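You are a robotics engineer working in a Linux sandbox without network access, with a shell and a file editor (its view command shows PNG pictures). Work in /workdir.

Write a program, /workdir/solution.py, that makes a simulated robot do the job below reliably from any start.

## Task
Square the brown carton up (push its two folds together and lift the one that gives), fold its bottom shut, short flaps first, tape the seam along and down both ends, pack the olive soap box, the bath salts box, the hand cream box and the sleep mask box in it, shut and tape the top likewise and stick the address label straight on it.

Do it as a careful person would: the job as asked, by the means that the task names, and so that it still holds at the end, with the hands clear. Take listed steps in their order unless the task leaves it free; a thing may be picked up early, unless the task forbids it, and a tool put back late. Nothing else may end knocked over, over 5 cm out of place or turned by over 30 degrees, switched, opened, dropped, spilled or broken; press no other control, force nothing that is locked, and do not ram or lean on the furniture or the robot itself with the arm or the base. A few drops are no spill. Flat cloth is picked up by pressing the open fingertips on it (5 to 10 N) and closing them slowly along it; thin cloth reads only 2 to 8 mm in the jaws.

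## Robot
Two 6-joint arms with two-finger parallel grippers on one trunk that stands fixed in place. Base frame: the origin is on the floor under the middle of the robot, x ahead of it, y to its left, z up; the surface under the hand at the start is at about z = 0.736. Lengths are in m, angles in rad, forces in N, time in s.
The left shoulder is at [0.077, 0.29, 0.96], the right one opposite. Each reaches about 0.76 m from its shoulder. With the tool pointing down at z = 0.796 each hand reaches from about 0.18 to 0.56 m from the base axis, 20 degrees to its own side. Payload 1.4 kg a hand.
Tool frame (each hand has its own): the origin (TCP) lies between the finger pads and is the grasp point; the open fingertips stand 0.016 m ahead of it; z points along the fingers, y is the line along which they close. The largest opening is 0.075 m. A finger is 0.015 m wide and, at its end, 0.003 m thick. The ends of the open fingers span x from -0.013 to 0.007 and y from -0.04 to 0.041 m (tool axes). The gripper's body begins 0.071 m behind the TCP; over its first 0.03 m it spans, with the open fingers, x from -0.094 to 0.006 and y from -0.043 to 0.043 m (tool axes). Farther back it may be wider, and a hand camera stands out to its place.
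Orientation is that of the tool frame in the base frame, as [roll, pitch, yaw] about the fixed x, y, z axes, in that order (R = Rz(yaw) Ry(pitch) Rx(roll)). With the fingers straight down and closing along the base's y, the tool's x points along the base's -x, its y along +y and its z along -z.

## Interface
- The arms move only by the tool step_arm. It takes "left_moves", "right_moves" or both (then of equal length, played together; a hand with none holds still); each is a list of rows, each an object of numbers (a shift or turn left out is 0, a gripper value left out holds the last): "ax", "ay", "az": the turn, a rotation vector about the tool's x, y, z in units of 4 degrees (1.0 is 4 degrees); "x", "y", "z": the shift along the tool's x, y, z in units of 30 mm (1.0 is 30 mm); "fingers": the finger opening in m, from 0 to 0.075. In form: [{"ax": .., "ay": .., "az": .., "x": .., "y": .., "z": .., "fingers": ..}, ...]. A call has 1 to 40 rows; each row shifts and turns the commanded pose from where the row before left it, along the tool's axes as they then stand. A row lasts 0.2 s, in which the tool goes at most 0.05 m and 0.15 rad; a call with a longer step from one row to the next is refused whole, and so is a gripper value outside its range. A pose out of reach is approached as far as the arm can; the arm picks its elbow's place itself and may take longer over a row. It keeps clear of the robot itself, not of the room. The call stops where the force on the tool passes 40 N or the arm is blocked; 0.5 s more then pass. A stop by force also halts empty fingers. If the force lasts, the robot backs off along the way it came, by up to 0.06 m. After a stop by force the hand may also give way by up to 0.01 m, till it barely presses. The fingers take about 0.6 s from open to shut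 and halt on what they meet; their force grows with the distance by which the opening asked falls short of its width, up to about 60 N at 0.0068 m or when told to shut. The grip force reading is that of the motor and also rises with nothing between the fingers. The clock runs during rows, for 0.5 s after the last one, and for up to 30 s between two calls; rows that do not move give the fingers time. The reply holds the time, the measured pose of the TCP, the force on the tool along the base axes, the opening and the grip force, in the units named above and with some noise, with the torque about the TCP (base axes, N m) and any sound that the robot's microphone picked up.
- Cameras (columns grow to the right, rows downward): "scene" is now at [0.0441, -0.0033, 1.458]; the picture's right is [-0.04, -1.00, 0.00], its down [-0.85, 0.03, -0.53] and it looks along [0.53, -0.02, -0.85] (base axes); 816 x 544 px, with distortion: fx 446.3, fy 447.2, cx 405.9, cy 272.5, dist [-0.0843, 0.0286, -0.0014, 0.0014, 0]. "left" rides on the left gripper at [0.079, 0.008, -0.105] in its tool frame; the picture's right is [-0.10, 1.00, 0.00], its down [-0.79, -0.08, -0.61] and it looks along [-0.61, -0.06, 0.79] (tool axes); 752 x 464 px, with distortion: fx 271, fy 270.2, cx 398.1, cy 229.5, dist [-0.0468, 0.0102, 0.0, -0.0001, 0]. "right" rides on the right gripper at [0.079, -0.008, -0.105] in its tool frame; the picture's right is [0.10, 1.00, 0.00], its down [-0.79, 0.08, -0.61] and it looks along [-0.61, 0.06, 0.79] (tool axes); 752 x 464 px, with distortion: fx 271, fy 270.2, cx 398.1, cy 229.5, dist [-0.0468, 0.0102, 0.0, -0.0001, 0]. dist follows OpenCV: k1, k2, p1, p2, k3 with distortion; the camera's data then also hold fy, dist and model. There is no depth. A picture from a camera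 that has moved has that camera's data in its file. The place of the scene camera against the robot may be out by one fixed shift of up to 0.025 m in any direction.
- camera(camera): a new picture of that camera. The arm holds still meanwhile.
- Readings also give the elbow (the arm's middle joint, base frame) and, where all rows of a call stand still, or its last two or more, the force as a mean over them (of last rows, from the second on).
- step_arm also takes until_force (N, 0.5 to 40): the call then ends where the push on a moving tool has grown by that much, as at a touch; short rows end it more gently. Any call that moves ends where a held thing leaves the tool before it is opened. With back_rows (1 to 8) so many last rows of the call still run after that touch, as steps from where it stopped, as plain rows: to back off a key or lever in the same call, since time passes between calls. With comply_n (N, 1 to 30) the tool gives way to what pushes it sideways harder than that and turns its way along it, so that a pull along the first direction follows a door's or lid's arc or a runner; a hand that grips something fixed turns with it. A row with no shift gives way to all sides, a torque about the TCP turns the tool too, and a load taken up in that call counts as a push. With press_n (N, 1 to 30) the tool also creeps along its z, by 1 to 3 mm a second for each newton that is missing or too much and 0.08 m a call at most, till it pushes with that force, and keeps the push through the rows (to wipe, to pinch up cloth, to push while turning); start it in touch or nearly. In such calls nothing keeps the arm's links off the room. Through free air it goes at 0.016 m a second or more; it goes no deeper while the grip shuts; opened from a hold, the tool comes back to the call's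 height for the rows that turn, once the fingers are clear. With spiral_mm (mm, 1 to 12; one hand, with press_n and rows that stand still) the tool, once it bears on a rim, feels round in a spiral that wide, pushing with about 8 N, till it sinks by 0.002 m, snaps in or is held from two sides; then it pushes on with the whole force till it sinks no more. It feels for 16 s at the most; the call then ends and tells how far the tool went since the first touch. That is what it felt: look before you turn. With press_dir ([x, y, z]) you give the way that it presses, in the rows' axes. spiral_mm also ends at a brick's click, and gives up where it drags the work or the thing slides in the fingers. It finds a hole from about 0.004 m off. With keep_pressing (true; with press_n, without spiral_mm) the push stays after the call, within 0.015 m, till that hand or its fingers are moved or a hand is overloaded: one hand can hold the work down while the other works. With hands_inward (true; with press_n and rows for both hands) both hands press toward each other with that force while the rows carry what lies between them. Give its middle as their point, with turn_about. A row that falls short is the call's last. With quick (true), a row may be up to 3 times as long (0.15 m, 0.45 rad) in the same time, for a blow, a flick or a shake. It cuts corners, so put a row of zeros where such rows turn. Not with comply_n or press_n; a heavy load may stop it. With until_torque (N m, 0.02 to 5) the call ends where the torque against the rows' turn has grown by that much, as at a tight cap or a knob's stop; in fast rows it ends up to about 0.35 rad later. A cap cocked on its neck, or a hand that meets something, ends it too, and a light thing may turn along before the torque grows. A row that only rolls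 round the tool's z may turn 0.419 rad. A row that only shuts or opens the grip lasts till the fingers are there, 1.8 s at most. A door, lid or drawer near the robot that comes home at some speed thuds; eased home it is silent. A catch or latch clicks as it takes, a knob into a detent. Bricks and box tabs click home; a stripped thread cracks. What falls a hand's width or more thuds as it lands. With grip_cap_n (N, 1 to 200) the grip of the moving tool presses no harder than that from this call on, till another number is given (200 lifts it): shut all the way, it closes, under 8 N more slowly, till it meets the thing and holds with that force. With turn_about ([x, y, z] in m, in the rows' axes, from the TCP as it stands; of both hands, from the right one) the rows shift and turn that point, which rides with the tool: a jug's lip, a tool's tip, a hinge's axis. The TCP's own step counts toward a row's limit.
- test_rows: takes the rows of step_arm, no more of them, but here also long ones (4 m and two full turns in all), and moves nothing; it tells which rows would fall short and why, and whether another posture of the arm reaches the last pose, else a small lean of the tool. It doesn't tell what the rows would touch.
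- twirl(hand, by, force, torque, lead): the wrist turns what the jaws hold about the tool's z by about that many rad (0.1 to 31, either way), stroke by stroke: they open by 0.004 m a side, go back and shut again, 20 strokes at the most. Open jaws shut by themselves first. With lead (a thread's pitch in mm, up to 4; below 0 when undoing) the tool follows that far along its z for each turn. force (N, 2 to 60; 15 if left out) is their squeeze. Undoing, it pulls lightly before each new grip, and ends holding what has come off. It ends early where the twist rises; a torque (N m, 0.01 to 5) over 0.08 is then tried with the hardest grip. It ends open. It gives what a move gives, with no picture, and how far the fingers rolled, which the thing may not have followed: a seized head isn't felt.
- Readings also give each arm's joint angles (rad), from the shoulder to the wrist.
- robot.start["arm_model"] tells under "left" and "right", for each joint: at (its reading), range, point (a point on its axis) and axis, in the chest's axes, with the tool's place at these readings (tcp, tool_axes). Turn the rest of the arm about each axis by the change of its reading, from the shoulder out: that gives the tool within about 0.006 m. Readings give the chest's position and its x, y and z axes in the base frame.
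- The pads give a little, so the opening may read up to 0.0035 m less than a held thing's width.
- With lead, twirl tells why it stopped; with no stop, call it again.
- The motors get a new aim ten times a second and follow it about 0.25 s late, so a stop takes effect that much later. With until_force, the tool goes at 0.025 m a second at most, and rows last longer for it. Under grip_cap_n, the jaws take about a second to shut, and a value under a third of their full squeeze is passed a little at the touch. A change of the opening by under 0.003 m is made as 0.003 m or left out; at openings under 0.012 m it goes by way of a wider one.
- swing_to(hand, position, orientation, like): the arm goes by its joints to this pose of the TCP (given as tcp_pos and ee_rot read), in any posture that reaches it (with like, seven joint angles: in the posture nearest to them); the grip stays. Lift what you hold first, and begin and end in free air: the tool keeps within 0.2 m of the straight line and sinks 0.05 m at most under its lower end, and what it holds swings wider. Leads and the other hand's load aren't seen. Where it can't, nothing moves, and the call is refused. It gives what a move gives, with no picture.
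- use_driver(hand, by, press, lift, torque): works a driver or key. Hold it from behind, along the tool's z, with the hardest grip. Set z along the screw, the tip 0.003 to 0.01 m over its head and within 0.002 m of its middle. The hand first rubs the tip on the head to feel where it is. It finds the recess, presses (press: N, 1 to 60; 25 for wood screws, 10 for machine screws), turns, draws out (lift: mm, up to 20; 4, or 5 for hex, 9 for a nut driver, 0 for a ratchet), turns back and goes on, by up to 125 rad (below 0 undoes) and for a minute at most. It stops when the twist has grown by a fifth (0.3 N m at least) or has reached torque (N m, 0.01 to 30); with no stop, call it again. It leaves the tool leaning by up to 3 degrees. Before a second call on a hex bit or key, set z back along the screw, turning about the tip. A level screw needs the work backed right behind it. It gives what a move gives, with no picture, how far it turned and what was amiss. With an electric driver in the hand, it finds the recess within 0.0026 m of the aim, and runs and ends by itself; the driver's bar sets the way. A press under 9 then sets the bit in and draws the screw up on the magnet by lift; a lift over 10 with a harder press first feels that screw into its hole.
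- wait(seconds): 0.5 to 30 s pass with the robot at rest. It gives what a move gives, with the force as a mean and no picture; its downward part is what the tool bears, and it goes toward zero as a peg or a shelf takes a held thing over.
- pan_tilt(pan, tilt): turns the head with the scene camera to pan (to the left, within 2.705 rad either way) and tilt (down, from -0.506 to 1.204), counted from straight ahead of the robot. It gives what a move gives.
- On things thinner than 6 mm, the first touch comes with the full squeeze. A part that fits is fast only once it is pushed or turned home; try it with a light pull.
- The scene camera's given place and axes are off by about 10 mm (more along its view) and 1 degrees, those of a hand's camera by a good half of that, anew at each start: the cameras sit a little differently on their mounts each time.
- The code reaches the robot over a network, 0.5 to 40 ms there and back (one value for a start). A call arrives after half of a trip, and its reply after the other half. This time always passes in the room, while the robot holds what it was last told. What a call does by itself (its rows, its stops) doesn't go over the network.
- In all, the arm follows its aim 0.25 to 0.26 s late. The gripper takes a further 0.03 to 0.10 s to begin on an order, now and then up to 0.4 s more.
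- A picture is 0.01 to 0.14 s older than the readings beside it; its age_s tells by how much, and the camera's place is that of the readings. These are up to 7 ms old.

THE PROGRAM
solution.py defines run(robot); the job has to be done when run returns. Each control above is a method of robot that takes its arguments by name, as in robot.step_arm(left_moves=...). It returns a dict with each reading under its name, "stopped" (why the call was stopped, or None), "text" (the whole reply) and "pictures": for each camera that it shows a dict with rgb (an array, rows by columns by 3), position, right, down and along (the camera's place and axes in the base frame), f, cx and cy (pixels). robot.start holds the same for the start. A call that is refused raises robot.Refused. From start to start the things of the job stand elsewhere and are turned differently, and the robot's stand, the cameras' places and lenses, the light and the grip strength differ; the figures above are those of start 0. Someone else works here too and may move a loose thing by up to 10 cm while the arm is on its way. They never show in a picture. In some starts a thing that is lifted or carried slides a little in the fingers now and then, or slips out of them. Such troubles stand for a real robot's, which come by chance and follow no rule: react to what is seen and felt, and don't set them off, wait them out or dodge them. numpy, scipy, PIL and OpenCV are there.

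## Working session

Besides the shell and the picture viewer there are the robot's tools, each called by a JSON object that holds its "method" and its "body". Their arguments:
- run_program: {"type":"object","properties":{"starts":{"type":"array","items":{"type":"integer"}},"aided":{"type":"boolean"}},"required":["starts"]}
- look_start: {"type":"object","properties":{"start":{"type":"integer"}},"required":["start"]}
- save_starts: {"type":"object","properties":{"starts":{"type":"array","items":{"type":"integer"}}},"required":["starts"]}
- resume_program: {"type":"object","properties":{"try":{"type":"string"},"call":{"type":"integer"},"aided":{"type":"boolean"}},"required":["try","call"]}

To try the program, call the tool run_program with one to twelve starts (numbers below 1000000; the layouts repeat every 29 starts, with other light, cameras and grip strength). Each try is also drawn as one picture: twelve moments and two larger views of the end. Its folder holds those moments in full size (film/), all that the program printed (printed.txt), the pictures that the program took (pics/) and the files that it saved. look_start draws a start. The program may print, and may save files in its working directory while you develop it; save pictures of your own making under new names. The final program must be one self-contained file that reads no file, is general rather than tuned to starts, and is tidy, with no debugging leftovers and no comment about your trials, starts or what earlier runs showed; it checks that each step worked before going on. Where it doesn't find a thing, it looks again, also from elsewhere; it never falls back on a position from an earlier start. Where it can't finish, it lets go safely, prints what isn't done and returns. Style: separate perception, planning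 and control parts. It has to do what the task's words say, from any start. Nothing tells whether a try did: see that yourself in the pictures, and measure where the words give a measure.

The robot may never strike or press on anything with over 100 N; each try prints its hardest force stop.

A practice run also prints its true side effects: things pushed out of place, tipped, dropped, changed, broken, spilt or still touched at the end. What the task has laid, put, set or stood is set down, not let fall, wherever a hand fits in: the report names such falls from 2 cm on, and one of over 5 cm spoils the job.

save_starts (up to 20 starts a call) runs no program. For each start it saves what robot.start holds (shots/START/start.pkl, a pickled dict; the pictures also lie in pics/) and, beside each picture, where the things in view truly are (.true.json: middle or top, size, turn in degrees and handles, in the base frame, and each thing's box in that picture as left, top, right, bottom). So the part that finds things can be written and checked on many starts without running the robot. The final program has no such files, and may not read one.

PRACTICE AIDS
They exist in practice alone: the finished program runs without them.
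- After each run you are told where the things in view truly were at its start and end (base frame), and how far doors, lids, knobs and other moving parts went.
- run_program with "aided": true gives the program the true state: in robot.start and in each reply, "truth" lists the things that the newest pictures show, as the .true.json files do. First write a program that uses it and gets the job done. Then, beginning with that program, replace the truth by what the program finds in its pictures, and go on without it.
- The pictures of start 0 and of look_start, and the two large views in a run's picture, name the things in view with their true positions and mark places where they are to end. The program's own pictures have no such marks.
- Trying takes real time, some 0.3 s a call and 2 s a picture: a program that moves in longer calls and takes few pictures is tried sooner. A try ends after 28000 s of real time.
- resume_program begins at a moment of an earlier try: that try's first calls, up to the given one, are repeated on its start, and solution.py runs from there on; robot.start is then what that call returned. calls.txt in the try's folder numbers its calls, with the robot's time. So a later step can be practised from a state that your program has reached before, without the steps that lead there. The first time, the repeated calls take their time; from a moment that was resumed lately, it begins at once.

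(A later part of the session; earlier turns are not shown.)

{"method": "run_program", "body": {"starts": [2,5,6,7,10,11,12,13,14,15,16,17], "aided": true}}

```text
start 2: the program ran to its end; ended at 86 s after 53 calls; force stops 0; side effects: none; picture: runs/060_start2/film.png
truly, at the start (base frame, m): brown carton middle [0.534, -0.117, 0.742], turned -97.0 degrees; olive soap box middle [0.438, 0.153, 0.756], turned 140.0 degrees; brown carton inside top [0.489, -0.112, 0.824], turned -97.0 degrees; bath salts box middle [0.462, 0.265, 0.761], turned -42.0 degrees; hand cream box middle [0.529, 0.102, 0.756], turned -77.0 degrees; sleep mask box middle [0.625, 0.31, 0.754], turned -54.0 degrees; address label middle [0.644, 0.173, 0.816], turned -111.0 degrees; brown carton left bottom flap middle [0.451, -0.077, 0.749], turned to 0.0 degrees (shut 90.0, open 0.0); brown carton front bottom flap middle [0.443, -0.106, 0.742], turned to 0.0 degrees (shut 90.0, open 0.0); twine spool middle [0.523, 0.396, 0.783], turned -86.0 degrees; brown carton back bottom flap middle [0.423, -0.265, 0.752], turned to 0.0 degrees (shut 90.0, open 0.0); brown carton left wall middle [0.537, -0.087, 0.749], turned to 2.0 degrees (shut 90.0, open 0.0); brown carton right bottom flap middle [0.423, -0.295, 0.745], turned to -0.0 degrees (shut 90.0, open 0.0); label feeder middle [0.668, 0.164, 0.778], turned -111.0 degrees; brown carton back wall middle [0.514, -0.276, 0.752], turned to 178.0 degrees (shut 90.0, open 0.0); brown carton left top flap middle [0.624, -0.098, 0.749], turned to 0.0 degrees (shut 90.0, open 0.0)
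truly, at the end (base frame, m): brown carton middle [0.534, -0.117, 0.742], turned -97.0 degrees; olive soap box middle [0.438, 0.153, 0.756], turned 140.0 degrees; brown carton inside top [0.489, -0.112, 0.824], turned -97.0 degrees; bath salts box middle [0.462, 0.265, 0.761], turned -42.0 degrees; hand cream box middle [0.529, 0.102, 0.756], turned -77.0 degrees; sleep mask box middle [0.625, 0.31, 0.754], turned -54.0 degrees; address label middle [0.644, 0.173, 0.816], turned -111.0 degrees; twine spool middle [0.523, 0.396, 0.783], turned -86.0 degrees
truly, parts that move: brown carton left bottom flap turns from 90 (shut) to 0 (open) degrees: 0 at the start, 0 to 0 on the way, 0 at the end; brown carton front bottom flap turns from 90 (shut) to 0 (open) degrees: 0 at the start, 0 to 0 on the way, 0 at the end; brown carton back bottom flap turns from 90 (shut) to 0 (open) degrees: 0 at the start, 0 to 0 on the way, 0 at the end; brown carton left wall turns from 90 (shut) to 0 (open) degrees: 2 at the start, 2 to 2 on the way, 2 at the end; brown carton right bottom flap turns from 90 (shut) to 0 (open) degrees: -0 at the start, -0 to -0 on the way, -0 at the end; brown carton back wall turns from 90 (shut) to 0 (open) degrees: 178 at the start, 178 to 178 on the way, 178 at the end; brown carton left top flap turns from 90 (shut) to 0 (open) degrees: 0 at the start, 0 to 0 on the way, 0 at the end; brown carton front top flap turns from 90 (shut) to 0 (open) degrees: 0 at the start, 0 to 0 on the way, 0 at the end
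8 3 1 8 3 1 SNAP seen call 52
cpu 1

start 5: the program ran to its end; ended at 87 s after 53 calls; force stops 0; side effects: none; picture: runs/060_start5/film.png
truly, at the start (base frame, m): brown carton middle [0.502, -0.065, 0.738], turned -82.0 degrees; olive soap box middle [0.446, 0.149, 0.752], turned 52.0 degrees; brown carton inside top [0.458, -0.072, 0.819], turned -82.0 degrees; bath salts box middle [0.442, 0.331, 0.757], turned -39.0 degrees; hand cream box middle [0.545, 0.127, 0.752], turned 59.0 degrees; sleep mask box middle [0.636, 0.297, 0.75], turned -110.0 degrees; address label middle [0.663, 0.133, 0.811], turned -83.0 degrees; brown carton left bottom flap middle [0.411, -0.048, 0.744], turned to 0.0 degrees (shut 90.0, open 0.0); brown carton front bottom flap middle [0.412, -0.078, 0.738], turned to 0.0 degrees (shut 90.0, open 0.0); brown carton left wall middle [0.498, -0.036, 0.744], turned to 2.0 degrees (shut 90.0, open 0.0); brown carton back bottom flap middle [0.434, -0.237, 0.747], turned to 0.0 degrees (shut 90.0, open 0.0); twine spool middle [0.547, 0.369, 0.783], turned -92.0 degrees; brown carton back wall middle [0.524, -0.224, 0.747], turned to 178.0 degrees (shut 90.0, open 0.0); brown carton left top flap middle [0.585, -0.024, 0.744], turned to 0.0 degrees (shut 90.0, open 0.0); brown carton front top flap middle [0.593, -0.053, 0.738], turned to 0.0 degrees (shut 90.0, open 0.0); brown carton back top flap middle [0.615, -0.211, 0.747], turned to 0.0 degrees (shut 90.0, open 0.0)
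truly, at the end (base frame, m): brown carton middle [0.502, -0.065, 0.738], turned -82.0 degrees; olive soap box middle [0.446, 0.149, 0.752], turned 52.0 degrees; bath salts box middle [0.442, 0.331, 0.757], turned -39.0 degrees; hand cream box middle [0.545, 0.127, 0.752], turned 59.0 degrees; sleep mask box middle [0.636, 0.297, 0.75], turned -110.0 degrees; address label middle [0.663, 0.133, 0.811], turned -83.0 degrees; note pad middle [0.492, -0.699, 0.742], turned -100.0 degrees; twine spool middle [0.547, 0.369, 0.783], turned -92.0 degrees
truly, parts that move: brown carton left bottom flap turns from 90 (shut) to 0 (open) degrees: 0 at the start, 0 to 0 on the way, 0 at the end; brown carton front bottom flap turns from 90 (shut) to 0 (open) degrees: 0 at the start, 0 to 0 on the way, 0 at the end; brown carton left wall turns from 90 (shut) to 0 (open) degrees: 2 at the start, 2 to 2 on the way, 2 at the end; brown carton back bottom flap turns from 90 (shut) to 0 (open) degrees: 0 at the start, 0 to 0 on the way, 0 at the end; brown carton back wall turns from 90 (shut) to 0 (open) degrees: 178 at the start, 178 to 178 on the way, 178 at the end; brown carton left top flap turns from 90 (shut) to 0 (open) degrees: 0 at the start, 0 to 0 on the way, 0 at the end; brown carton front top flap turns from 90 (shut) to 0 (open) degrees: 0 at the start, 0 to 0 on the way, 0 at the end; brown carton back top flap turns from 90 (shut) to 0 (open) degrees: 0 at the start, 0 to 0 on the way, 0 at the end
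8 3 1 8 3 1 SNAP seen call 52
cpu 2

start 6: the program ran to its end; ended at 79 s after 53 calls; force stops 0; side effects: none; picture: runs/060_start6/film.png
truly, at the start (base frame, m): brown carton middle [0.444, -0.179, 0.744], turned -72.0 degrees; olive soap box middle [0.492, 0.086, 0.756], turned -105.0 degrees; brown carton inside top [0.401, -0.193, 0.826], turned -72.0 degrees; bath salts box middle [0.337, 0.239, 0.761], turned -109.0 degrees; hand cream box middle [0.563, 0.266, 0.756], turned -83.0 degrees; sleep mask box middle [0.467, 0.19, 0.754], turned -73.0 degrees; address label middle [0.65, 0.01, 0.817], turned -68.0 degrees; brown carton left bottom flap middle [0.351, -0.177, 0.751], turned to 0.0 degrees (shut 90.0, open 0.0); brown carton front bottom flap middle [0.357, -0.207, 0.744], turned to 0.0 degrees (shut 90.0, open 0.0); twine spool middle [0.447, 0.334, 0.789], turned -89.0 degrees; brown carton left wall middle [0.434, -0.15, 0.751], turned to 2.0 degrees (shut 90.0, open 0.0); brown carton left top flap middle [0.517, -0.123, 0.751], turned to 0.0 degrees (shut 90.0, open 0.0); brown carton back bottom flap middle [0.406, -0.359, 0.753], turned to 0.0 degrees (shut 90.0, open 0.0); brown carton front top flap middle [0.53, -0.151, 0.744], turned to 0.0 degrees (shut 90.0, open 0.0); brown carton back wall middle [0.493, -0.331, 0.753], turned to 178.0 degrees (shut 90.0, open 0.0); brown carton back top flap middle [0.58, -0.303, 0.753], turned to 0.0 degrees (shut 90.0, open 0.0)
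truly, at the end (base frame, m): olive soap box middle [0.492, 0.086, 0.756], turned -105.0 degrees; bath salts box middle [0.337, 0.239, 0.761], turned -109.0 degrees; hand cream box middle [0.563, 0.266, 0.756], turned -83.0 degrees; sleep mask box middle [0.467, 0.19, 0.754], turned -73.0 degrees; address label middle [0.65, 0.01, 0.817], turned -68.0 degrees; brown carton right bottom flap middle [0.419, -0.387, 0.747], turned to -0.0 degrees (shut 90.0, open 0.0); brown carton back bottom flap middle [0.406, -0.359, 0.753], turned to 0.0 degrees (shut 90.0, open 0.0); twine spool middle [0.447, 0.334, 0.789], turned -89.0 degrees; note pad middle [0.464, -0.736, 0.748], turned -97.0 degrees
truly, parts that move: brown carton left bottom flap turns from 90 (shut) to 0 (open) degrees: 0 at the start, 0 to 0 on the way, 0 at the end; brown carton front bottom flap turns from 90 (shut) to 0 (open) degrees: 0 at the start, 0 to 0 on the way, 0 at the end; brown carton left wall turns from 90 (shut) to 0 (open) degrees: 2 at the start, 2 to 2 on the way, 2 at the end; brown carton left top flap turns from 90 (shut) to 0 (open) degrees: 0 at the start, 0 to 0 on the way, 0 at the end; brown carton back bottom flap turns from 90 (shut) to 0 (open) degrees: 0 at the start, 0 to 0 on the way, 0 at the end; brown carton front top flap turns from 90 (shut) to 0 (open) degrees: 0 at the start, 0 to 0 on the way, 0 at the end; brown carton back wall turns from 90 (shut) to 0 (open) degrees: 178 at the start, 178 to 178 on the way, 178 at the end; brown carton back top flap turns from 90 (shut) to 0 (open) degrees: 0 at the start, 0 to 0 on the way, 0 at the end
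8 3 1 8 3 1 SNAP seen call 52
cpu 2

start 7: the program ran to its end; ended at 89 s after 53 calls; force stops 0; side effects: none; picture: runs/060_start7/film.png
truly, at the start (base frame, m): brown carton middle [0.39, -0.135, 0.744], turned -87.0 degrees; olive soap box middle [0.34, 0.112, 0.756], turned 162.0 degrees; brown carton inside top [0.345, -0.138, 0.826], turned -87.0 degrees; bath salts box middle [0.647, 0.137, 0.761], turned -68.0 degrees; hand cream box middle [0.493, 0.272, 0.756], turned 65.0 degrees; sleep mask box middle [0.347, 0.201, 0.754], turned -9.0 degrees; address label middle [0.444, 0.111, 0.817], turned -92.0 degrees; brown carton left bottom flap middle [0.301, -0.11, 0.751], turned to 0.0 degrees (shut 90.0, open 0.0); brown carton left wall middle [0.388, -0.105, 0.751], turned to 2.0 degrees (shut 90.0, open 0.0); brown carton front bottom flap middle [0.299, -0.14, 0.744], turned to 0.0 degrees (shut 90.0, open 0.0); label feeder middle [0.47, 0.11, 0.78], turned -92.0 degrees; twine spool middle [0.428, 0.365, 0.784], turned -88.0 degrees; brown carton left top flap middle [0.476, -0.101, 0.751], turned to 0.0 degrees (shut 90.0, open 0.0); brown carton front top flap middle [0.481, -0.131, 0.744], turned to 0.0 degrees (shut 90.0, open 0.0); brown carton back bottom flap middle [0.306, -0.3, 0.754], turned to 0.0 degrees (shut 90.0, open 0.0); brown carton back wall middle [0.398, -0.295, 0.754], turned to 178.0 degrees (shut 90.0, open 0.0)
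truly, at the end (base frame, m): brown carton middle [0.39, -0.135, 0.744], turned -87.0 degrees; olive soap box middle [0.34, 0.112, 0.756], turned 162.0 degrees; brown carton inside top [0.345, -0.138, 0.826], turned -87.0 degrees; bath salts box middle [0.647, 0.137, 0.761], turned -68.0 degrees; hand cream box middle [0.493, 0.272, 0.756], turned 65.0 degrees; sleep mask box middle [0.347, 0.201, 0.754], turned -9.0 degrees; address label middle [0.444, 0.111, 0.817], turned -92.0 degrees; twine spool middle [0.428, 0.365, 0.784], turned -88.0 degrees; brown carton right bottom flap middle [0.312, -0.329, 0.747], turned to -0.0 degrees (shut 90.0, open 0.0); brown carton back bottom flap middle [0.306, -0.3, 0.754], turned to 0.0 degrees (shut 90.0, open 0.0); note pad middle [0.453, -0.704, 0.748], turned -96.0 degrees; brown carton right wall middle [0.399, -0.325, 0.747], turned to 2.0 degrees (shut 90.0, open 0.0); brown carton back wall middle [0.398, -0.295, 0.754], turned to 178.0 degrees (shut 90.0, open 0.0)
truly, parts that move: brown carton left bottom flap turns from 90 (shut) to 0 (open) degrees: 0 at the start, 0 to 0 on the way, 0 at the end; brown carton left wall turns from 90 (shut) to 0 (open) degrees: 2 at the start, 2 to 2 on the way, 2 at the end; brown carton front bottom flap turns from 90 (shut) to 0 (open) degrees: 0 at the start, 0 to 0 on the way, 0 at the end; brown carton left top flap turns from 90 (shut) to 0 (open) degrees: 0 at the start, 0 to 0 on the way, 0 at the end; brown carton front top flap turns from 90 (shut) to 0 (open) degrees: 0 at the start, 0 to 0 on the way, 0 at the end; brown carton back bottom flap turns from 90 (shut) to 0 (open) degrees: 0 at the start, 0 to 0 on the way, 0 at the end; brown carton back wall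 turns from 90 (shut) to 0 (open) degrees: 178 at the start, 178 to 178 on the way, 178 at the end; brown carton back top flap turns from 90 (shut) to 0 (open) degrees: 0 at the start, 0 to 0 on the way, 0 at the end
8 3 1 8 3 1 SNAP seen call 52
cpu 2

start 10: the program ran to its end; ended at 78 s after 53 calls; force stops 0; side effects: none; picture: runs/060_start10/film.png
truly, at the start (base frame, m): brown carton middle [0.544, -0.253, 0.749], turned -115.0 degrees; olive soap box middle [0.485, 0.015, 0.763], turned -82.0 degrees; brown carton inside top [0.504, -0.234, 0.831], turned -115.0 degrees; bath salts box middle [0.456, 0.103, 0.768], turned -1.0 degrees; hand cream box middle [0.59, -0.003, 0.763], turned -83.0 degrees; sleep mask box middle [0.618, 0.153, 0.761], turned 133.0 degrees; address label middle [0.706, -0.002, 0.823], turned -76.0 degrees; brown carton front bottom flap middle [0.462, -0.215, 0.749], turned to 0.0 degrees (shut 90.0, open 0.0); brown carton left bottom flap middle [0.478, -0.189, 0.756], turned to 0.0 degrees (shut 90.0, open 0.0); brown carton back bottom flap middle [0.394, -0.359, 0.759], turned to 0.0 degrees (shut 90.0, open 0.0); twine spool middle [0.58, 0.261, 0.79], turned -96.0 degrees; brown carton left wall middle [0.557, -0.226, 0.756], turned to 2.0 degrees (shut 90.0, open 0.0); brown carton back wall middle [0.477, -0.398, 0.759], turned to 178.0 degrees (shut 90.0, open 0.0)
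truly, at the end (base frame, m): olive soap box middle [0.485, 0.015, 0.763], turned -82.0 degrees; bath salts box middle [0.456, 0.103, 0.768], turned -1.0 degrees; hand cream box middle [0.59, -0.003, 0.763], turned -83.0 degrees; sleep mask box middle [0.618, 0.153, 0.761], turned 133.0 degrees; address label middle [0.706, -0.002, 0.823], turned -76.0 degrees; brown carton right bottom flap middle [0.385, -0.388, 0.752], turned to -0.0 degrees (shut 90.0, open 0.0); brown carton back bottom flap middle [0.394, -0.359, 0.759], turned to 0.0 degrees (shut 90.0, open 0.0); brown carton right wall middle [0.464, -0.426, 0.752], turned to 2.0 degrees (shut 90.0, open 0.0); brown carton back wall middle [0.477, -0.398, 0.759], turned to 178.0 degrees (shut 90.0, open 0.0)
truly, parts that move: brown carton front bottom flap turns from 90 (shut) to 0 (open) degrees: 0 at the start, 0 to 0 on the way, 0 at the end; brown carton left bottom flap turns from 90 (shut) to 0 (open) degrees: 0 at the start, 0 to 0 on the way, 0 at the end; brown carton back bottom flap turns from 90 (shut) to 0 (open) degrees: 0 at the start, 0 to 0 on the way, 0 at the end; brown carton left wall turns from 90 (shut) to 0 (open) degrees: 2 at the start, 2 to 2 on the way, 2 at the end; brown carton back wall turns from 90 (shut) to 0 (open) degrees: 178 at the start, 178 to 178 on the way, 178 at the end; brown carton left top flap turns from 90 (shut) to 0 (open) degrees: 0 at the start, 0 to 0 on the way, 0 at the end; brown carton front top flap turns from 90 (shut) to 0 (open) degrees: 0 at the start, 0 to 0 on the way, 0 at the end; brown carton right bottom flap turns from 90 (shut) to 0 (open) degrees: -0 at the start, -0 to -0 on the way, -0 at the end
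8 3 1 8 3 1 SNAP seen call 52
cpu 2

start 11: the program ran to its end; ended at 83 s after 53 calls; force stops 0; side effects: none; picture: runs/060_start11/film.png
truly, at the start (base frame, m): brown carton middle [0.532, -0.187, 0.738], turned -96.0 degrees; olive soap box middle [0.569, 0.157, 0.75], turned 138.0 degrees; brown carton inside top [0.487, -0.183, 0.819], turned -96.0 degrees; bath salts box middle [0.434, 0.136, 0.755], turned 27.0 degrees; hand cream box middle [0.615, -0.007, 0.75], turned -149.0 degrees; sleep mask box middle [0.412, 0.272, 0.748], turned -115.0 degrees; address label middle [0.661, 0.119, 0.811], turned -88.0 degrees; brown carton left bottom flap middle [0.448, -0.148, 0.744], turned to 0.0 degrees (shut 90.0, open 0.0); brown carton front bottom flap middle [0.441, -0.178, 0.738], turned to 0.0 degrees (shut 90.0, open 0.0); brown carton back bottom flap middle [0.425, -0.337, 0.747], turned to 0.0 degrees (shut 90.0, open 0.0); brown carton left wall middle [0.535, -0.157, 0.744], turned to 2.0 degrees (shut 90.0, open 0.0); brown carton back wall middle [0.516, -0.346, 0.747], turned to 178.0 degrees (shut 90.0, open 0.0); brown carton left top flap middle [0.622, -0.166, 0.744], turned to 0.0 degrees (shut 90.0, open 0.0); brown carton front top flap middle [0.623, -0.196, 0.738], turned to 0.0 degrees (shut 90.0, open 0.0); brown carton back top flap middle [0.606, -0.355, 0.747], turned to 0.0 degrees (shut 90.0, open 0.0); twine spool middle [0.529, 0.314, 0.782], turned -89.0 degrees
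truly, at the end (base frame, m): brown carton middle [0.532, -0.187, 0.738], turned -96.0 degrees; olive soap box middle [0.569, 0.157, 0.75], turned 138.0 degrees; brown carton inside top [0.487, -0.183, 0.819], turned -96.0 degrees; bath salts box middle [0.434, 0.136, 0.755], turned 27.0 degrees; hand cream box middle [0.615, -0.007, 0.75], turned -149.0 degrees; sleep mask box middle [0.412, 0.272, 0.748], turned -115.0 degrees; address label middle [0.661, 0.119, 0.811], turned -88.0 degrees; brown carton right bottom flap middle [0.426, -0.367, 0.74], turned to -0.0 degrees (shut 90.0, open 0.0); brown carton back bottom flap middle [0.425, -0.337, 0.747], turned to 0.0 degrees (shut 90.0, open 0.0)
truly, parts that move: brown carton left bottom flap turns from 90 (shut) to 0 (open) degrees: 0 at the start, 0 to 0 on the way, 0 at the end; brown carton front bottom flap turns from 90 (shut) to 0 (open) degrees: 0 at the start, 0 to 0 on the way, 0 at the end; brown carton back bottom flap turns from 90 (shut) to 0 (open) degrees: 0 at the start, 0 to 0 on the way, 0 at the end; brown carton left wall turns from 90 (shut) to 0 (open) degrees: 2 at the start, 2 to 2 on the way, 2 at the end; brown carton back wall turns from 90 (shut) to 0 (open) degrees: 178 at the start, 178 to 178 on the way, 178 at the end; brown carton left top flap turns from 90 (shut) to 0 (open) degrees: 0 at the start, 0 to 0 on the way, 0 at the end; brown carton front top flap turns from 90 (shut) to 0 (open) degrees: 0 at the start, 0 to 0 on the way, 0 at the end; brown carton back top flap turns from 90 (shut) to 0 (open) degrees: 0 at the start, 0 to 0 on the way, 0 at the end
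8 3 1 8 3 1 SNAP seen call 52
cpu 2

start 12: the program ran to its end; ended at 80 s after 53 calls; force stops 0; side effects: none; picture: runs/060_start12/film.png
truly, at the start (base frame, m): brown carton middle [0.518, -0.205, 0.743], turned -80.0 degrees; olive soap box middle [0.456, 0.074, 0.755], turned -109.0 degrees; brown carton inside top [0.474, -0.213, 0.825], turned -80.0 degrees; bath salts box middle [0.54, 0.114, 0.76], turned -69.0 degrees; hand cream box middle [0.59, -0.002, 0.755], turned 124.0 degrees; sleep mask box middle [0.748, 0.125, 0.754], turned 137.0 degrees; address label middle [0.729, -0.009, 0.816], turned -117.0 degrees; brown carton left bottom flap middle [0.427, -0.191, 0.75], turned to 0.0 degrees (shut 90.0, open 0.0); brown carton front bottom flap middle [0.428, -0.221, 0.743], turned to 0.0 degrees (shut 90.0, open 0.0); brown carton left wall middle [0.513, -0.175, 0.75], turned to 2.0 degrees (shut 90.0, open 0.0); brown carton back bottom flap middle [0.457, -0.379, 0.752], turned to 0.0 degrees (shut 90.0, open 0.0); brown carton left top flap middle [0.599, -0.16, 0.75], turned to 0.0 degrees (shut 90.0, open 0.0); brown carton front top flap middle [0.608, -0.189, 0.743], turned to 0.0 degrees (shut 90.0, open 0.0); twine spool middle [0.573, 0.273, 0.786], turned -94.0 degrees; brown carton back wall middle [0.547, -0.362, 0.752], turned to 178.0 degrees (shut 90.0, open 0.0)
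truly, at the end (base frame, m): brown carton middle [0.518, -0.205, 0.743], turned -80.0 degrees; olive soap box middle [0.456, 0.074, 0.755], turned -109.0 degrees; brown carton inside top [0.474, -0.213, 0.825], turned -80.0 degrees; bath salts box middle [0.54, 0.114, 0.76], turned -69.0 degrees; hand cream box middle [0.59, -0.002, 0.755], turned 124.0 degrees; sleep mask box middle [0.748, 0.125, 0.754], turned 137.0 degrees; address label middle [0.729, -0.009, 0.816], turned -117.0 degrees; brown carton back bottom flap middle [0.457, -0.379, 0.752], turned to 0.0 degrees (shut 90.0, open 0.0); brown carton right bottom flap middle [0.466, -0.408, 0.746], turned to -0.0 degrees (shut 90.0, open 0.0)
truly, parts that move: brown carton left bottom flap turns from 90 (shut) to 0 (open) degrees: 0 at the start, 0 to 0 on the way, 0 at the end; brown carton front bottom flap turns from 90 (shut) to 0 (open) degrees: 0 at the start, 0 to 0 on the way, 0 at the end; brown carton left wall turns from 90 (shut) to 0 (open) degrees: 2 at the start, 2 to 2 on the way, 2 at the end; brown carton back bottom flap turns from 90 (shut) to 0 (open) degrees: 0 at the start, 0 to 0 on the way, 0 at the end; brown carton left top flap turns from 90 (shut) to 0 (open) degrees: 0 at the start, 0 to 0 on the way, 0 at the end; brown carton front top flap turns from 90 (shut) to 0 (open) degrees: 0 at the start, 0 to 0 on the way, 0 at the end; brown carton back wall turns from 90 (shut) to 0 (open) degrees: 178 at the start, 178 to 178 on the way, 178 at the end; brown carton back top flap turns from 90 (shut) to 0 (open) degrees: 0 at the start, 0 to 0 on the way, 0 at the end
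8 3 1 8 3 1 SNAP seen call 52
cpu 2

start 13: the program ran to its end; ended at 81 s after 53 calls; force stops 0; side effects: none; picture: runs/060_start13/film.png
truly, at the start (base frame, m): brown carton middle [0.348, -0.061, 0.733], turned -70.0 degrees; olive soap box middle [0.383, 0.144, 0.748], turned -74.0 degrees; brown carton inside top [0.306, -0.076, 0.815], turned -70.0 degrees; bath salts box middle [0.277, 0.344, 0.753], turned 62.0 degrees; hand cream box middle [0.469, 0.34, 0.748], turned -50.0 degrees; sleep mask box middle [0.365, 0.244, 0.745], turned -2.0 degrees; address label middle [0.563, 0.17, 0.807], turned -78.0 degrees; brown carton left bottom flap middle [0.255, -0.063, 0.74], turned to 0.0 degrees (shut 90.0, open 0.0); brown carton left wall middle [0.337, -0.033, 0.74], turned to 2.0 degrees (shut 90.0, open 0.0); brown carton front bottom flap middle [0.262, -0.093, 0.733], turned to 0.0 degrees (shut 90.0, open 0.0); brown carton left top flap middle [0.419, -0.002, 0.74], turned to 0.0 degrees (shut 90.0, open 0.0); brown carton front top flap middle [0.434, -0.029, 0.733], turned to 0.0 degrees (shut 90.0, open 0.0); twine spool middle [0.366, 0.418, 0.776], turned -85.0 degrees; brown carton back bottom flap middle [0.318, -0.242, 0.743], turned to 0.0 degrees (shut 90.0, open 0.0); brown carton back wall middle [0.403, -0.211, 0.743], turned to 178.0 degrees (shut 90.0, open 0.0); brown carton back top flap middle [0.489, -0.179, 0.743], turned to 0.0 degrees (shut 90.0, open 0.0)
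truly, at the end (base frame, m): olive soap box middle [0.383, 0.144, 0.748], turned -74.0 degrees; bath salts box middle [0.277, 0.344, 0.753], turned 62.0 degrees; hand cream box middle [0.469, 0.34, 0.748], turned -50.0 degrees; sleep mask box middle [0.365, 0.244, 0.745], turned -2.0 degrees; address label middle [0.563, 0.17, 0.807], turned -78.0 degrees; twine spool middle [0.366, 0.418, 0.776], turned -85.0 degrees; note pad middle [0.456, -0.649, 0.737], turned -93.0 degrees; brown carton right bottom flap middle [0.332, -0.269, 0.736], turned to -0.0 degrees (shut 90.0, open 0.0); brown carton back bottom flap middle [0.318, -0.242, 0.743], turned to 0.0 degrees (shut 90.0, open 0.0)
truly, parts that move: brown carton left bottom flap turns from 90 (shut) to 0 (open) degrees: 0 at the start, 0 to 0 on the way, 0 at the end; brown carton left wall turns from 90 (shut) to 0 (open) degrees: 2 at the start, 2 to 2 on the way, 2 at the end; brown carton front bottom flap turns from 90 (shut) to 0 (open) degrees: 0 at the start, 0 to 0 on the way, 0 at the end; brown carton left top flap turns from 90 (shut) to 0 (open) degrees: 0 at the start, 0 to 0 on the way, 0 at the end; brown carton front top flap turns from 90 (shut) to 0 (open) degrees: 0 at the start, 0 to 0 on the way, 0 at the end; brown carton back bottom flap turns from 90 (shut) to 0 (open) degrees: 0 at the start, 0 to 0 on the way, 0 at the end; brown carton back wall turns from 90 (shut) to 0 (open) degrees: 178 at the start, 178 to 178 on the way, 178 at the end; brown carton back top flap turns from 90 (shut) to 0 (open) degrees: 0 at the start, 0 to 0 on the way, 0 at the end
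8 3 1 8 3 1 SNAP seen call 52
cpu 2

start 14: the program ran to its end; ended at 84 s after 53 calls; force stops 0; side effects: none; picture: runs/060_start14/film.png
truly, at the start (base frame, m): brown carton middle [0.415, -0.135, 0.743], turned -92.0 degrees; olive soap box middle [0.365, 0.076, 0.757], turned 79.0 degrees; brown carton inside top [0.371, -0.133, 0.824], turned -92.0 degrees; bath salts box middle [0.437, 0.221, 0.763], turned 77.0 degrees; hand cream box middle [0.474, 0.082, 0.757], turned 60.0 degrees; sleep mask box middle [0.337, 0.208, 0.755], turned 159.0 degrees; address label middle [0.608, 0.067, 0.816], turned -90.0 degrees; brown carton left bottom flap middle [0.329, -0.101, 0.749], turned to 0.0 degrees (shut 90.0, open 0.0); brown carton front bottom flap middle [0.324, -0.131, 0.743], turned to 0.0 degrees (shut 90.0, open 0.0); brown carton left wall middle [0.416, -0.104, 0.749], turned to 2.0 degrees (shut 90.0, open 0.0); brown carton back bottom flap middle [0.318, -0.291, 0.752], turned to 0.0 degrees (shut 90.0, open 0.0); brown carton back wall middle [0.409, -0.294, 0.752], turned to 178.0 degrees (shut 90.0, open 0.0); brown carton left top flap middle [0.504, -0.108, 0.749], turned to 0.0 degrees (shut 90.0, open 0.0); twine spool middle [0.407, 0.32, 0.786], turned -87.0 degrees; brown carton front top flap middle [0.507, -0.138, 0.743], turned to 0.0 degrees (shut 90.0, open 0.0); brown carton back top flap middle [0.5, -0.298, 0.752], turned to 0.0 degrees (shut 90.0, open 0.0)
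truly, at the end (base frame, m): olive soap box middle [0.365, 0.076, 0.757], turned 79.0 degrees; bath salts box middle [0.437, 0.221, 0.763], turned 77.0 degrees; hand cream box middle [0.474, 0.082, 0.757], turned 60.0 degrees; sleep mask box middle [0.337, 0.208, 0.755], turned 159.0 degrees; address label middle [0.608, 0.067, 0.816], turned -90.0 degrees; twine spool middle [0.407, 0.32, 0.786], turned -87.0 degrees; brown carton right bottom flap middle [0.321, -0.321, 0.746], turned to -0.0 degrees (shut 90.0, open 0.0); brown carton back bottom flap middle [0.318, -0.291, 0.752], turned to 0.0 degrees (shut 90.0, open 0.0); red tape gun middle [0.476, -0.514, 0.77], turned 8.0 degrees; brown carton right wall middle [0.408, -0.325, 0.746], turned to 2.0 degrees (shut 90.0, open 0.0); brown carton back wall middle [0.409, -0.294, 0.752], turned to 178.0 degrees (shut 90.0, open 0.0); note pad middle [0.462, -0.748, 0.747], turned -95.0 degrees
truly, parts that move: brown carton left bottom flap turns from 90 (shut) to 0 (open) degrees: 0 at the start, 0 to 0 on the way, 0 at the end; brown carton front bottom flap turns from 90 (shut) to 0 (open) degrees: 0 at the start, 0 to 0 on the way, 0 at the end; brown carton left wall turns from 90 (shut) to 0 (open) degrees: 2 at the start, 2 to 2 on the way, 2 at the end; brown carton back bottom flap turns from 90 (shut) to 0 (open) degrees: 0 at the start, 0 to 0 on the way, 0 at the end; brown carton back wall turns from 90 (shut) to 0 (open) degrees: 178 at the start, 178 to 178 on the way, 178 at the end; brown carton left top flap turns from 90 (shut) to 0 (open) degrees: 0 at the start, 0 to 0 on the way, 0 at the end; brown carton front top flap turns from 90 (shut) to 0 (open) degrees: 0 at the start, 0 to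 0 on the way, 0 at the end; brown carton back top flap turns from 90 (shut) to 0 (open) degrees: 0 at the start, 0 to 0 on the way, 0 at the end
8 3 1 8 3 1 SNAP seen call 52
cpu 2

start 15: the program ran to its end; ended at 81 s after 53 calls; force stops 0; side effects: none; picture: runs/060_start15/film.png
truly, at the start (base frame, m): brown carton middle [0.513, -0.222, 0.75], turned -98.0 degrees; olive soap box middle [0.433, 0.023, 0.763], turned 86.0 degrees; brown carton inside top [0.468, -0.216, 0.832], turned -98.0 degrees; bath salts box middle [0.5, 0.029, 0.767], turned 91.0 degrees; hand cream box middle [0.571, -0.023, 0.763], turned -62.0 degrees; sleep mask box middle [0.455, 0.141, 0.761], turned -6.0 degrees; address label middle [0.7, 0.039, 0.824], turned -73.0 degrees; brown carton left bottom flap middle [0.43, -0.181, 0.757], turned to 0.0 degrees (shut 90.0, open 0.0); brown carton front bottom flap middle [0.422, -0.21, 0.75], turned to 0.0 degrees (shut 90.0, open 0.0); brown carton back bottom flap middle [0.401, -0.369, 0.76], turned to 0.0 degrees (shut 90.0, open 0.0); brown carton left wall middle [0.517, -0.192, 0.757], turned to 2.0 degrees (shut 90.0, open 0.0); brown carton back wall middle [0.491, -0.381, 0.76], turned to 178.0 degrees (shut 90.0, open 0.0); brown carton left top flap middle [0.603, -0.204, 0.757], turned to 0.0 degrees (shut 90.0, open 0.0); brown carton front top flap middle [0.603, -0.234, 0.75], turned to 0.0 degrees (shut 90.0, open 0.0); twine spool middle [0.573, 0.284, 0.79], turned -94.0 degrees; brown carton back top flap middle [0.582, -0.393, 0.76], turned to 0.0 degrees (shut 90.0, open 0.0)
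truly, at the end (base frame, m): brown carton middle [0.513, -0.222, 0.75], turned -98.0 degrees; olive soap box middle [0.433, 0.023, 0.763], turned 86.0 degrees; brown carton inside top [0.468, -0.216, 0.832], turned -98.0 degrees; bath salts box middle [0.5, 0.029, 0.767], turned 91.0 degrees; hand cream box middle [0.571, -0.023, 0.763], turned -62.0 degrees; sleep mask box middle [0.455, 0.141, 0.761], turned -6.0 degrees; address label middle [0.7, 0.039, 0.824], turned -73.0 degrees; brown carton right bottom flap middle [0.401, -0.399, 0.753], turned to -0.0 degrees (shut 90.0, open 0.0); brown carton back bottom flap middle [0.401, -0.369, 0.76], turned to 0.0 degrees (shut 90.0, open 0.0); brown carton back wall middle [0.491, -0.381, 0.76], turned to 178.0 degrees (shut 90.0, open 0.0); red tape gun middle [0.536, -0.576, 0.777], turned -1.0 degrees
truly, parts that move: brown carton left bottom flap turns from 90 (shut) to 0 (open) degrees: 0 at the start, 0 to 0 on the way, 0 at the end; brown carton front bottom flap turns from 90 (shut) to 0 (open) degrees: 0 at the start, 0 to 0 on the way, 0 at the end; brown carton back bottom flap turns from 90 (shut) to 0 (open) degrees: 0 at the start, 0 to 0 on the way, 0 at the end; brown carton left wall turns from 90 (shut) to 0 (open) degrees: 2 at the start, 2 to 2 on the way, 2 at the end; brown carton back wall turns from 90 (shut) to 0 (open) degrees: 178 at the start, 178 to 178 on the way, 178 at the end; brown carton left top flap turns from 90 (shut) to 0 (open) degrees: 0 at the start, 0 to 0 on the way, 0 at the end; brown carton front top flap turns from 90 (shut) to 0 (open) degrees: 0 at the start, 0 to 0 on the way, 0 at the end; brown carton back top flap turns from 90 (shut) to 0 (open) degrees: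 0 at the start, 0 to 0 on the way, 0 at the end
8 3 1 8 3 1 SNAP seen call 52
cpu 2

start 16: the program ran to its end; ended at 77 s after 53 calls; force stops 0; side effects: none; picture: runs/060_start16/film.png
truly, at the start (base frame, m): brown carton middle [0.498, -0.152, 0.741], turned -82.0 degrees; olive soap box middle [0.46, 0.084, 0.754], turned 12.0 degrees; brown carton inside top [0.454, -0.158, 0.823], turned -82.0 degrees; bath salts box middle [0.472, 0.259, 0.759], turned 14.0 degrees; hand cream box middle [0.591, 0.092, 0.754], turned 114.0 degrees; sleep mask box middle [0.623, 0.228, 0.752], turned 84.0 degrees; address label middle [0.694, 0.014, 0.814], turned -87.0 degrees; brown carton left bottom flap middle [0.407, -0.134, 0.748], turned to 0.0 degrees (shut 90.0, open 0.0); brown carton front bottom flap middle [0.407, -0.164, 0.741], turned to 0.0 degrees (shut 90.0, open 0.0); brown carton left wall middle [0.494, -0.122, 0.748], turned to 2.0 degrees (shut 90.0, open 0.0); brown carton back bottom flap middle [0.429, -0.323, 0.75], turned to 0.0 degrees (shut 90.0, open 0.0); twine spool middle [0.58, 0.322, 0.784], turned -97.0 degrees; brown carton left top flap middle [0.581, -0.111, 0.748], turned to 0.0 degrees (shut 90.0, open 0.0); brown carton back wall middle [0.519, -0.31, 0.75], turned to 178.0 degrees (shut 90.0, open 0.0); brown carton front top flap middle [0.588, -0.14, 0.741], turned to 0.0 degrees (shut 90.0, open 0.0); brown carton back top flap middle [0.61, -0.298, 0.75], turned to 0.0 degrees (shut 90.0, open 0.0)
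truly, at the end (base frame, m): brown carton middle [0.498, -0.152, 0.741], turned -82.0 degrees; olive soap box middle [0.46, 0.084, 0.754], turned 12.0 degrees; bath salts box middle [0.472, 0.259, 0.759], turned 14.0 degrees; hand cream box middle [0.591, 0.092, 0.754], turned 114.0 degrees; sleep mask box middle [0.623, 0.228, 0.752], turned 84.0 degrees; address label middle [0.694, 0.014, 0.814], turned -87.0 degrees; brown carton right bottom flap middle [0.437, -0.352, 0.744], turned to -0.0 degrees (shut 90.0, open 0.0); note pad middle [0.442, -0.739, 0.745], turned -105.0 degrees; brown carton back bottom flap middle [0.429, -0.323, 0.75], turned to 0.0 degrees (shut 90.0, open 0.0)
truly, parts that move: brown carton left bottom flap turns from 90 (shut) to 0 (open) degrees: 0 at the start, 0 to 0 on the way, 0 at the end; brown carton front bottom flap turns from 90 (shut) to 0 (open) degrees: 0 at the start, 0 to 0 on the way, 0 at the end; brown carton left wall turns from 90 (shut) to 0 (open) degrees: 2 at the start, 2 to 2 on the way, 2 at the end; brown carton back bottom flap turns from 90 (shut) to 0 (open) degrees: 0 at the start, 0 to 0 on the way, 0 at the end; brown carton left top flap turns from 90 (shut) to 0 (open) degrees: 0 at the start, 0 to 0 on the way, 0 at the end; brown carton back wall turns from 90 (shut) to 0 (open) degrees: 178 at the start, 178 to 178 on the way, 178 at the end; brown carton front top flap turns from 90 (shut) to 0 (open) degrees: 0 at the start, 0 to 0 on the way, 0 at the end; brown carton back top flap turns from 90 (shut) to 0 (open) degrees: 0 at the start, 0 to 0 on the way, 0 at the end
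8 3 1 8 3 1 SNAP seen call 52
cpu 1

start 17: the program ran to its end; ended at 80 s after 53 calls; force stops 0; side effects: none; picture: runs/060_start17/film.png
truly, at the start (base frame, m): brown carton middle [0.454, -0.267, 0.741], turned -73.0 degrees; olive soap box middle [0.283, -0.107, 0.754], turned -57.0 degrees; brown carton inside top [0.411, -0.28, 0.822], turned -73.0 degrees; bath salts box middle [0.316, 0.075, 0.759], turned 162.0 degrees; hand cream box middle [0.431, -0.017, 0.754], turned -13.0 degrees; sleep mask box middle [0.479, 0.111, 0.752], turned -64.0 degrees; address label middle [0.566, -0.054, 0.814], turned -105.0 degrees; brown carton left bottom flap middle [0.361, -0.263, 0.747], turned to 0.0 degrees (shut 90.0, open 0.0); brown carton front bottom flap middle [0.366, -0.293, 0.741], turned to 0.0 degrees (shut 90.0, open 0.0); twine spool middle [0.44, 0.216, 0.784], turned -97.0 degrees; brown carton left wall middle [0.445, -0.238, 0.747], turned to 2.0 degrees (shut 90.0, open 0.0); brown carton back bottom flap middle [0.412, -0.446, 0.75], turned to 0.0 degrees (shut 90.0, open 0.0); brown carton left top flap middle [0.529, -0.213, 0.747], turned to 0.0 degrees (shut 90.0, open 0.0); brown carton front top flap middle [0.541, -0.241, 0.741], turned to 0.0 degrees (shut 90.0, open 0.0); brown carton back wall middle [0.5, -0.42, 0.75], turned to 178.0 degrees (shut 90.0, open 0.0); brown carton back top flap middle [0.587, -0.394, 0.75], turned to 0.0 degrees (shut 90.0, open 0.0)
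truly, at the end (base frame, m): brown carton middle [0.454, -0.267, 0.741], turned -73.0 degrees; olive soap box middle [0.283, -0.107, 0.754], turned -57.0 degrees; brown carton inside top [0.411, -0.28, 0.822], turned -73.0 degrees; bath salts box middle [0.316, 0.075, 0.759], turned 162.0 degrees; hand cream box middle [0.431, -0.017, 0.754], turned -13.0 degrees; sleep mask box middle [0.479, 0.111, 0.752], turned -64.0 degrees; address label middle [0.566, -0.054, 0.814], turned -105.0 degrees; brown carton back bottom flap middle [0.412, -0.446, 0.75], turned to 0.0 degrees (shut 90.0, open 0.0); brown carton right bottom flap middle [0.424, -0.474, 0.743], turned to -0.0 degrees (shut 90.0, open 0.0); red tape gun middle [0.443, -0.616, 0.768], turned 3.0 degrees; note pad middle [0.306, -0.846, 0.745], turned -105.0 degrees; brown carton front bottom flap middle [0.366, -0.293, 0.741], turned to 0.0 degrees (shut 90.0, open 0.0); brown carton left bottom flap middle [0.361, -0.263, 0.747], turned to 0.0 degrees (shut 90.0, open 0.0); brown carton back wall middle [0.5, -0.42, 0.75], turned to 178.0 degrees (shut 90.0, open 0.0)
truly, parts that move: brown carton left bottom flap turns from 90 (shut) to 0 (open) degrees: 0 at the start, 0 to 0 on the way, 0 at the end; brown carton front bottom flap turns from 90 (shut) to 0 (open) degrees: 0 at the start, 0 to 0 on the way, 0 at the end; brown carton left wall turns from 90 (shut) to 0 (open) degrees: 2 at the start, 2 to 2 on the way, 2 at the end; brown carton back bottom flap turns from 90 (shut) to 0 (open) degrees: 0 at the start, 0 to 0 on the way, 0 at the end; brown carton left top flap turns from 90 (shut) to 0 (open) degrees: 0 at the start, 0 to 0 on the way, 0 at the end; brown carton front top flap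 turns from 90 (shut) to 0 (open) degrees: 0 at the start, 0 to 0 on the way, 0 at the end; brown carton back wall turns from 90 (shut) to 0 (open) degrees: 178 at the start, 178 to 178 on the way, 178 at the end; brown carton back top flap turns from 90 (shut) to 0 (open) degrees: 0 at the start, 0 to 0 on the way, 0 at the end
8 3 1 8 3 1 SNAP seen call 52
cpu 2
```

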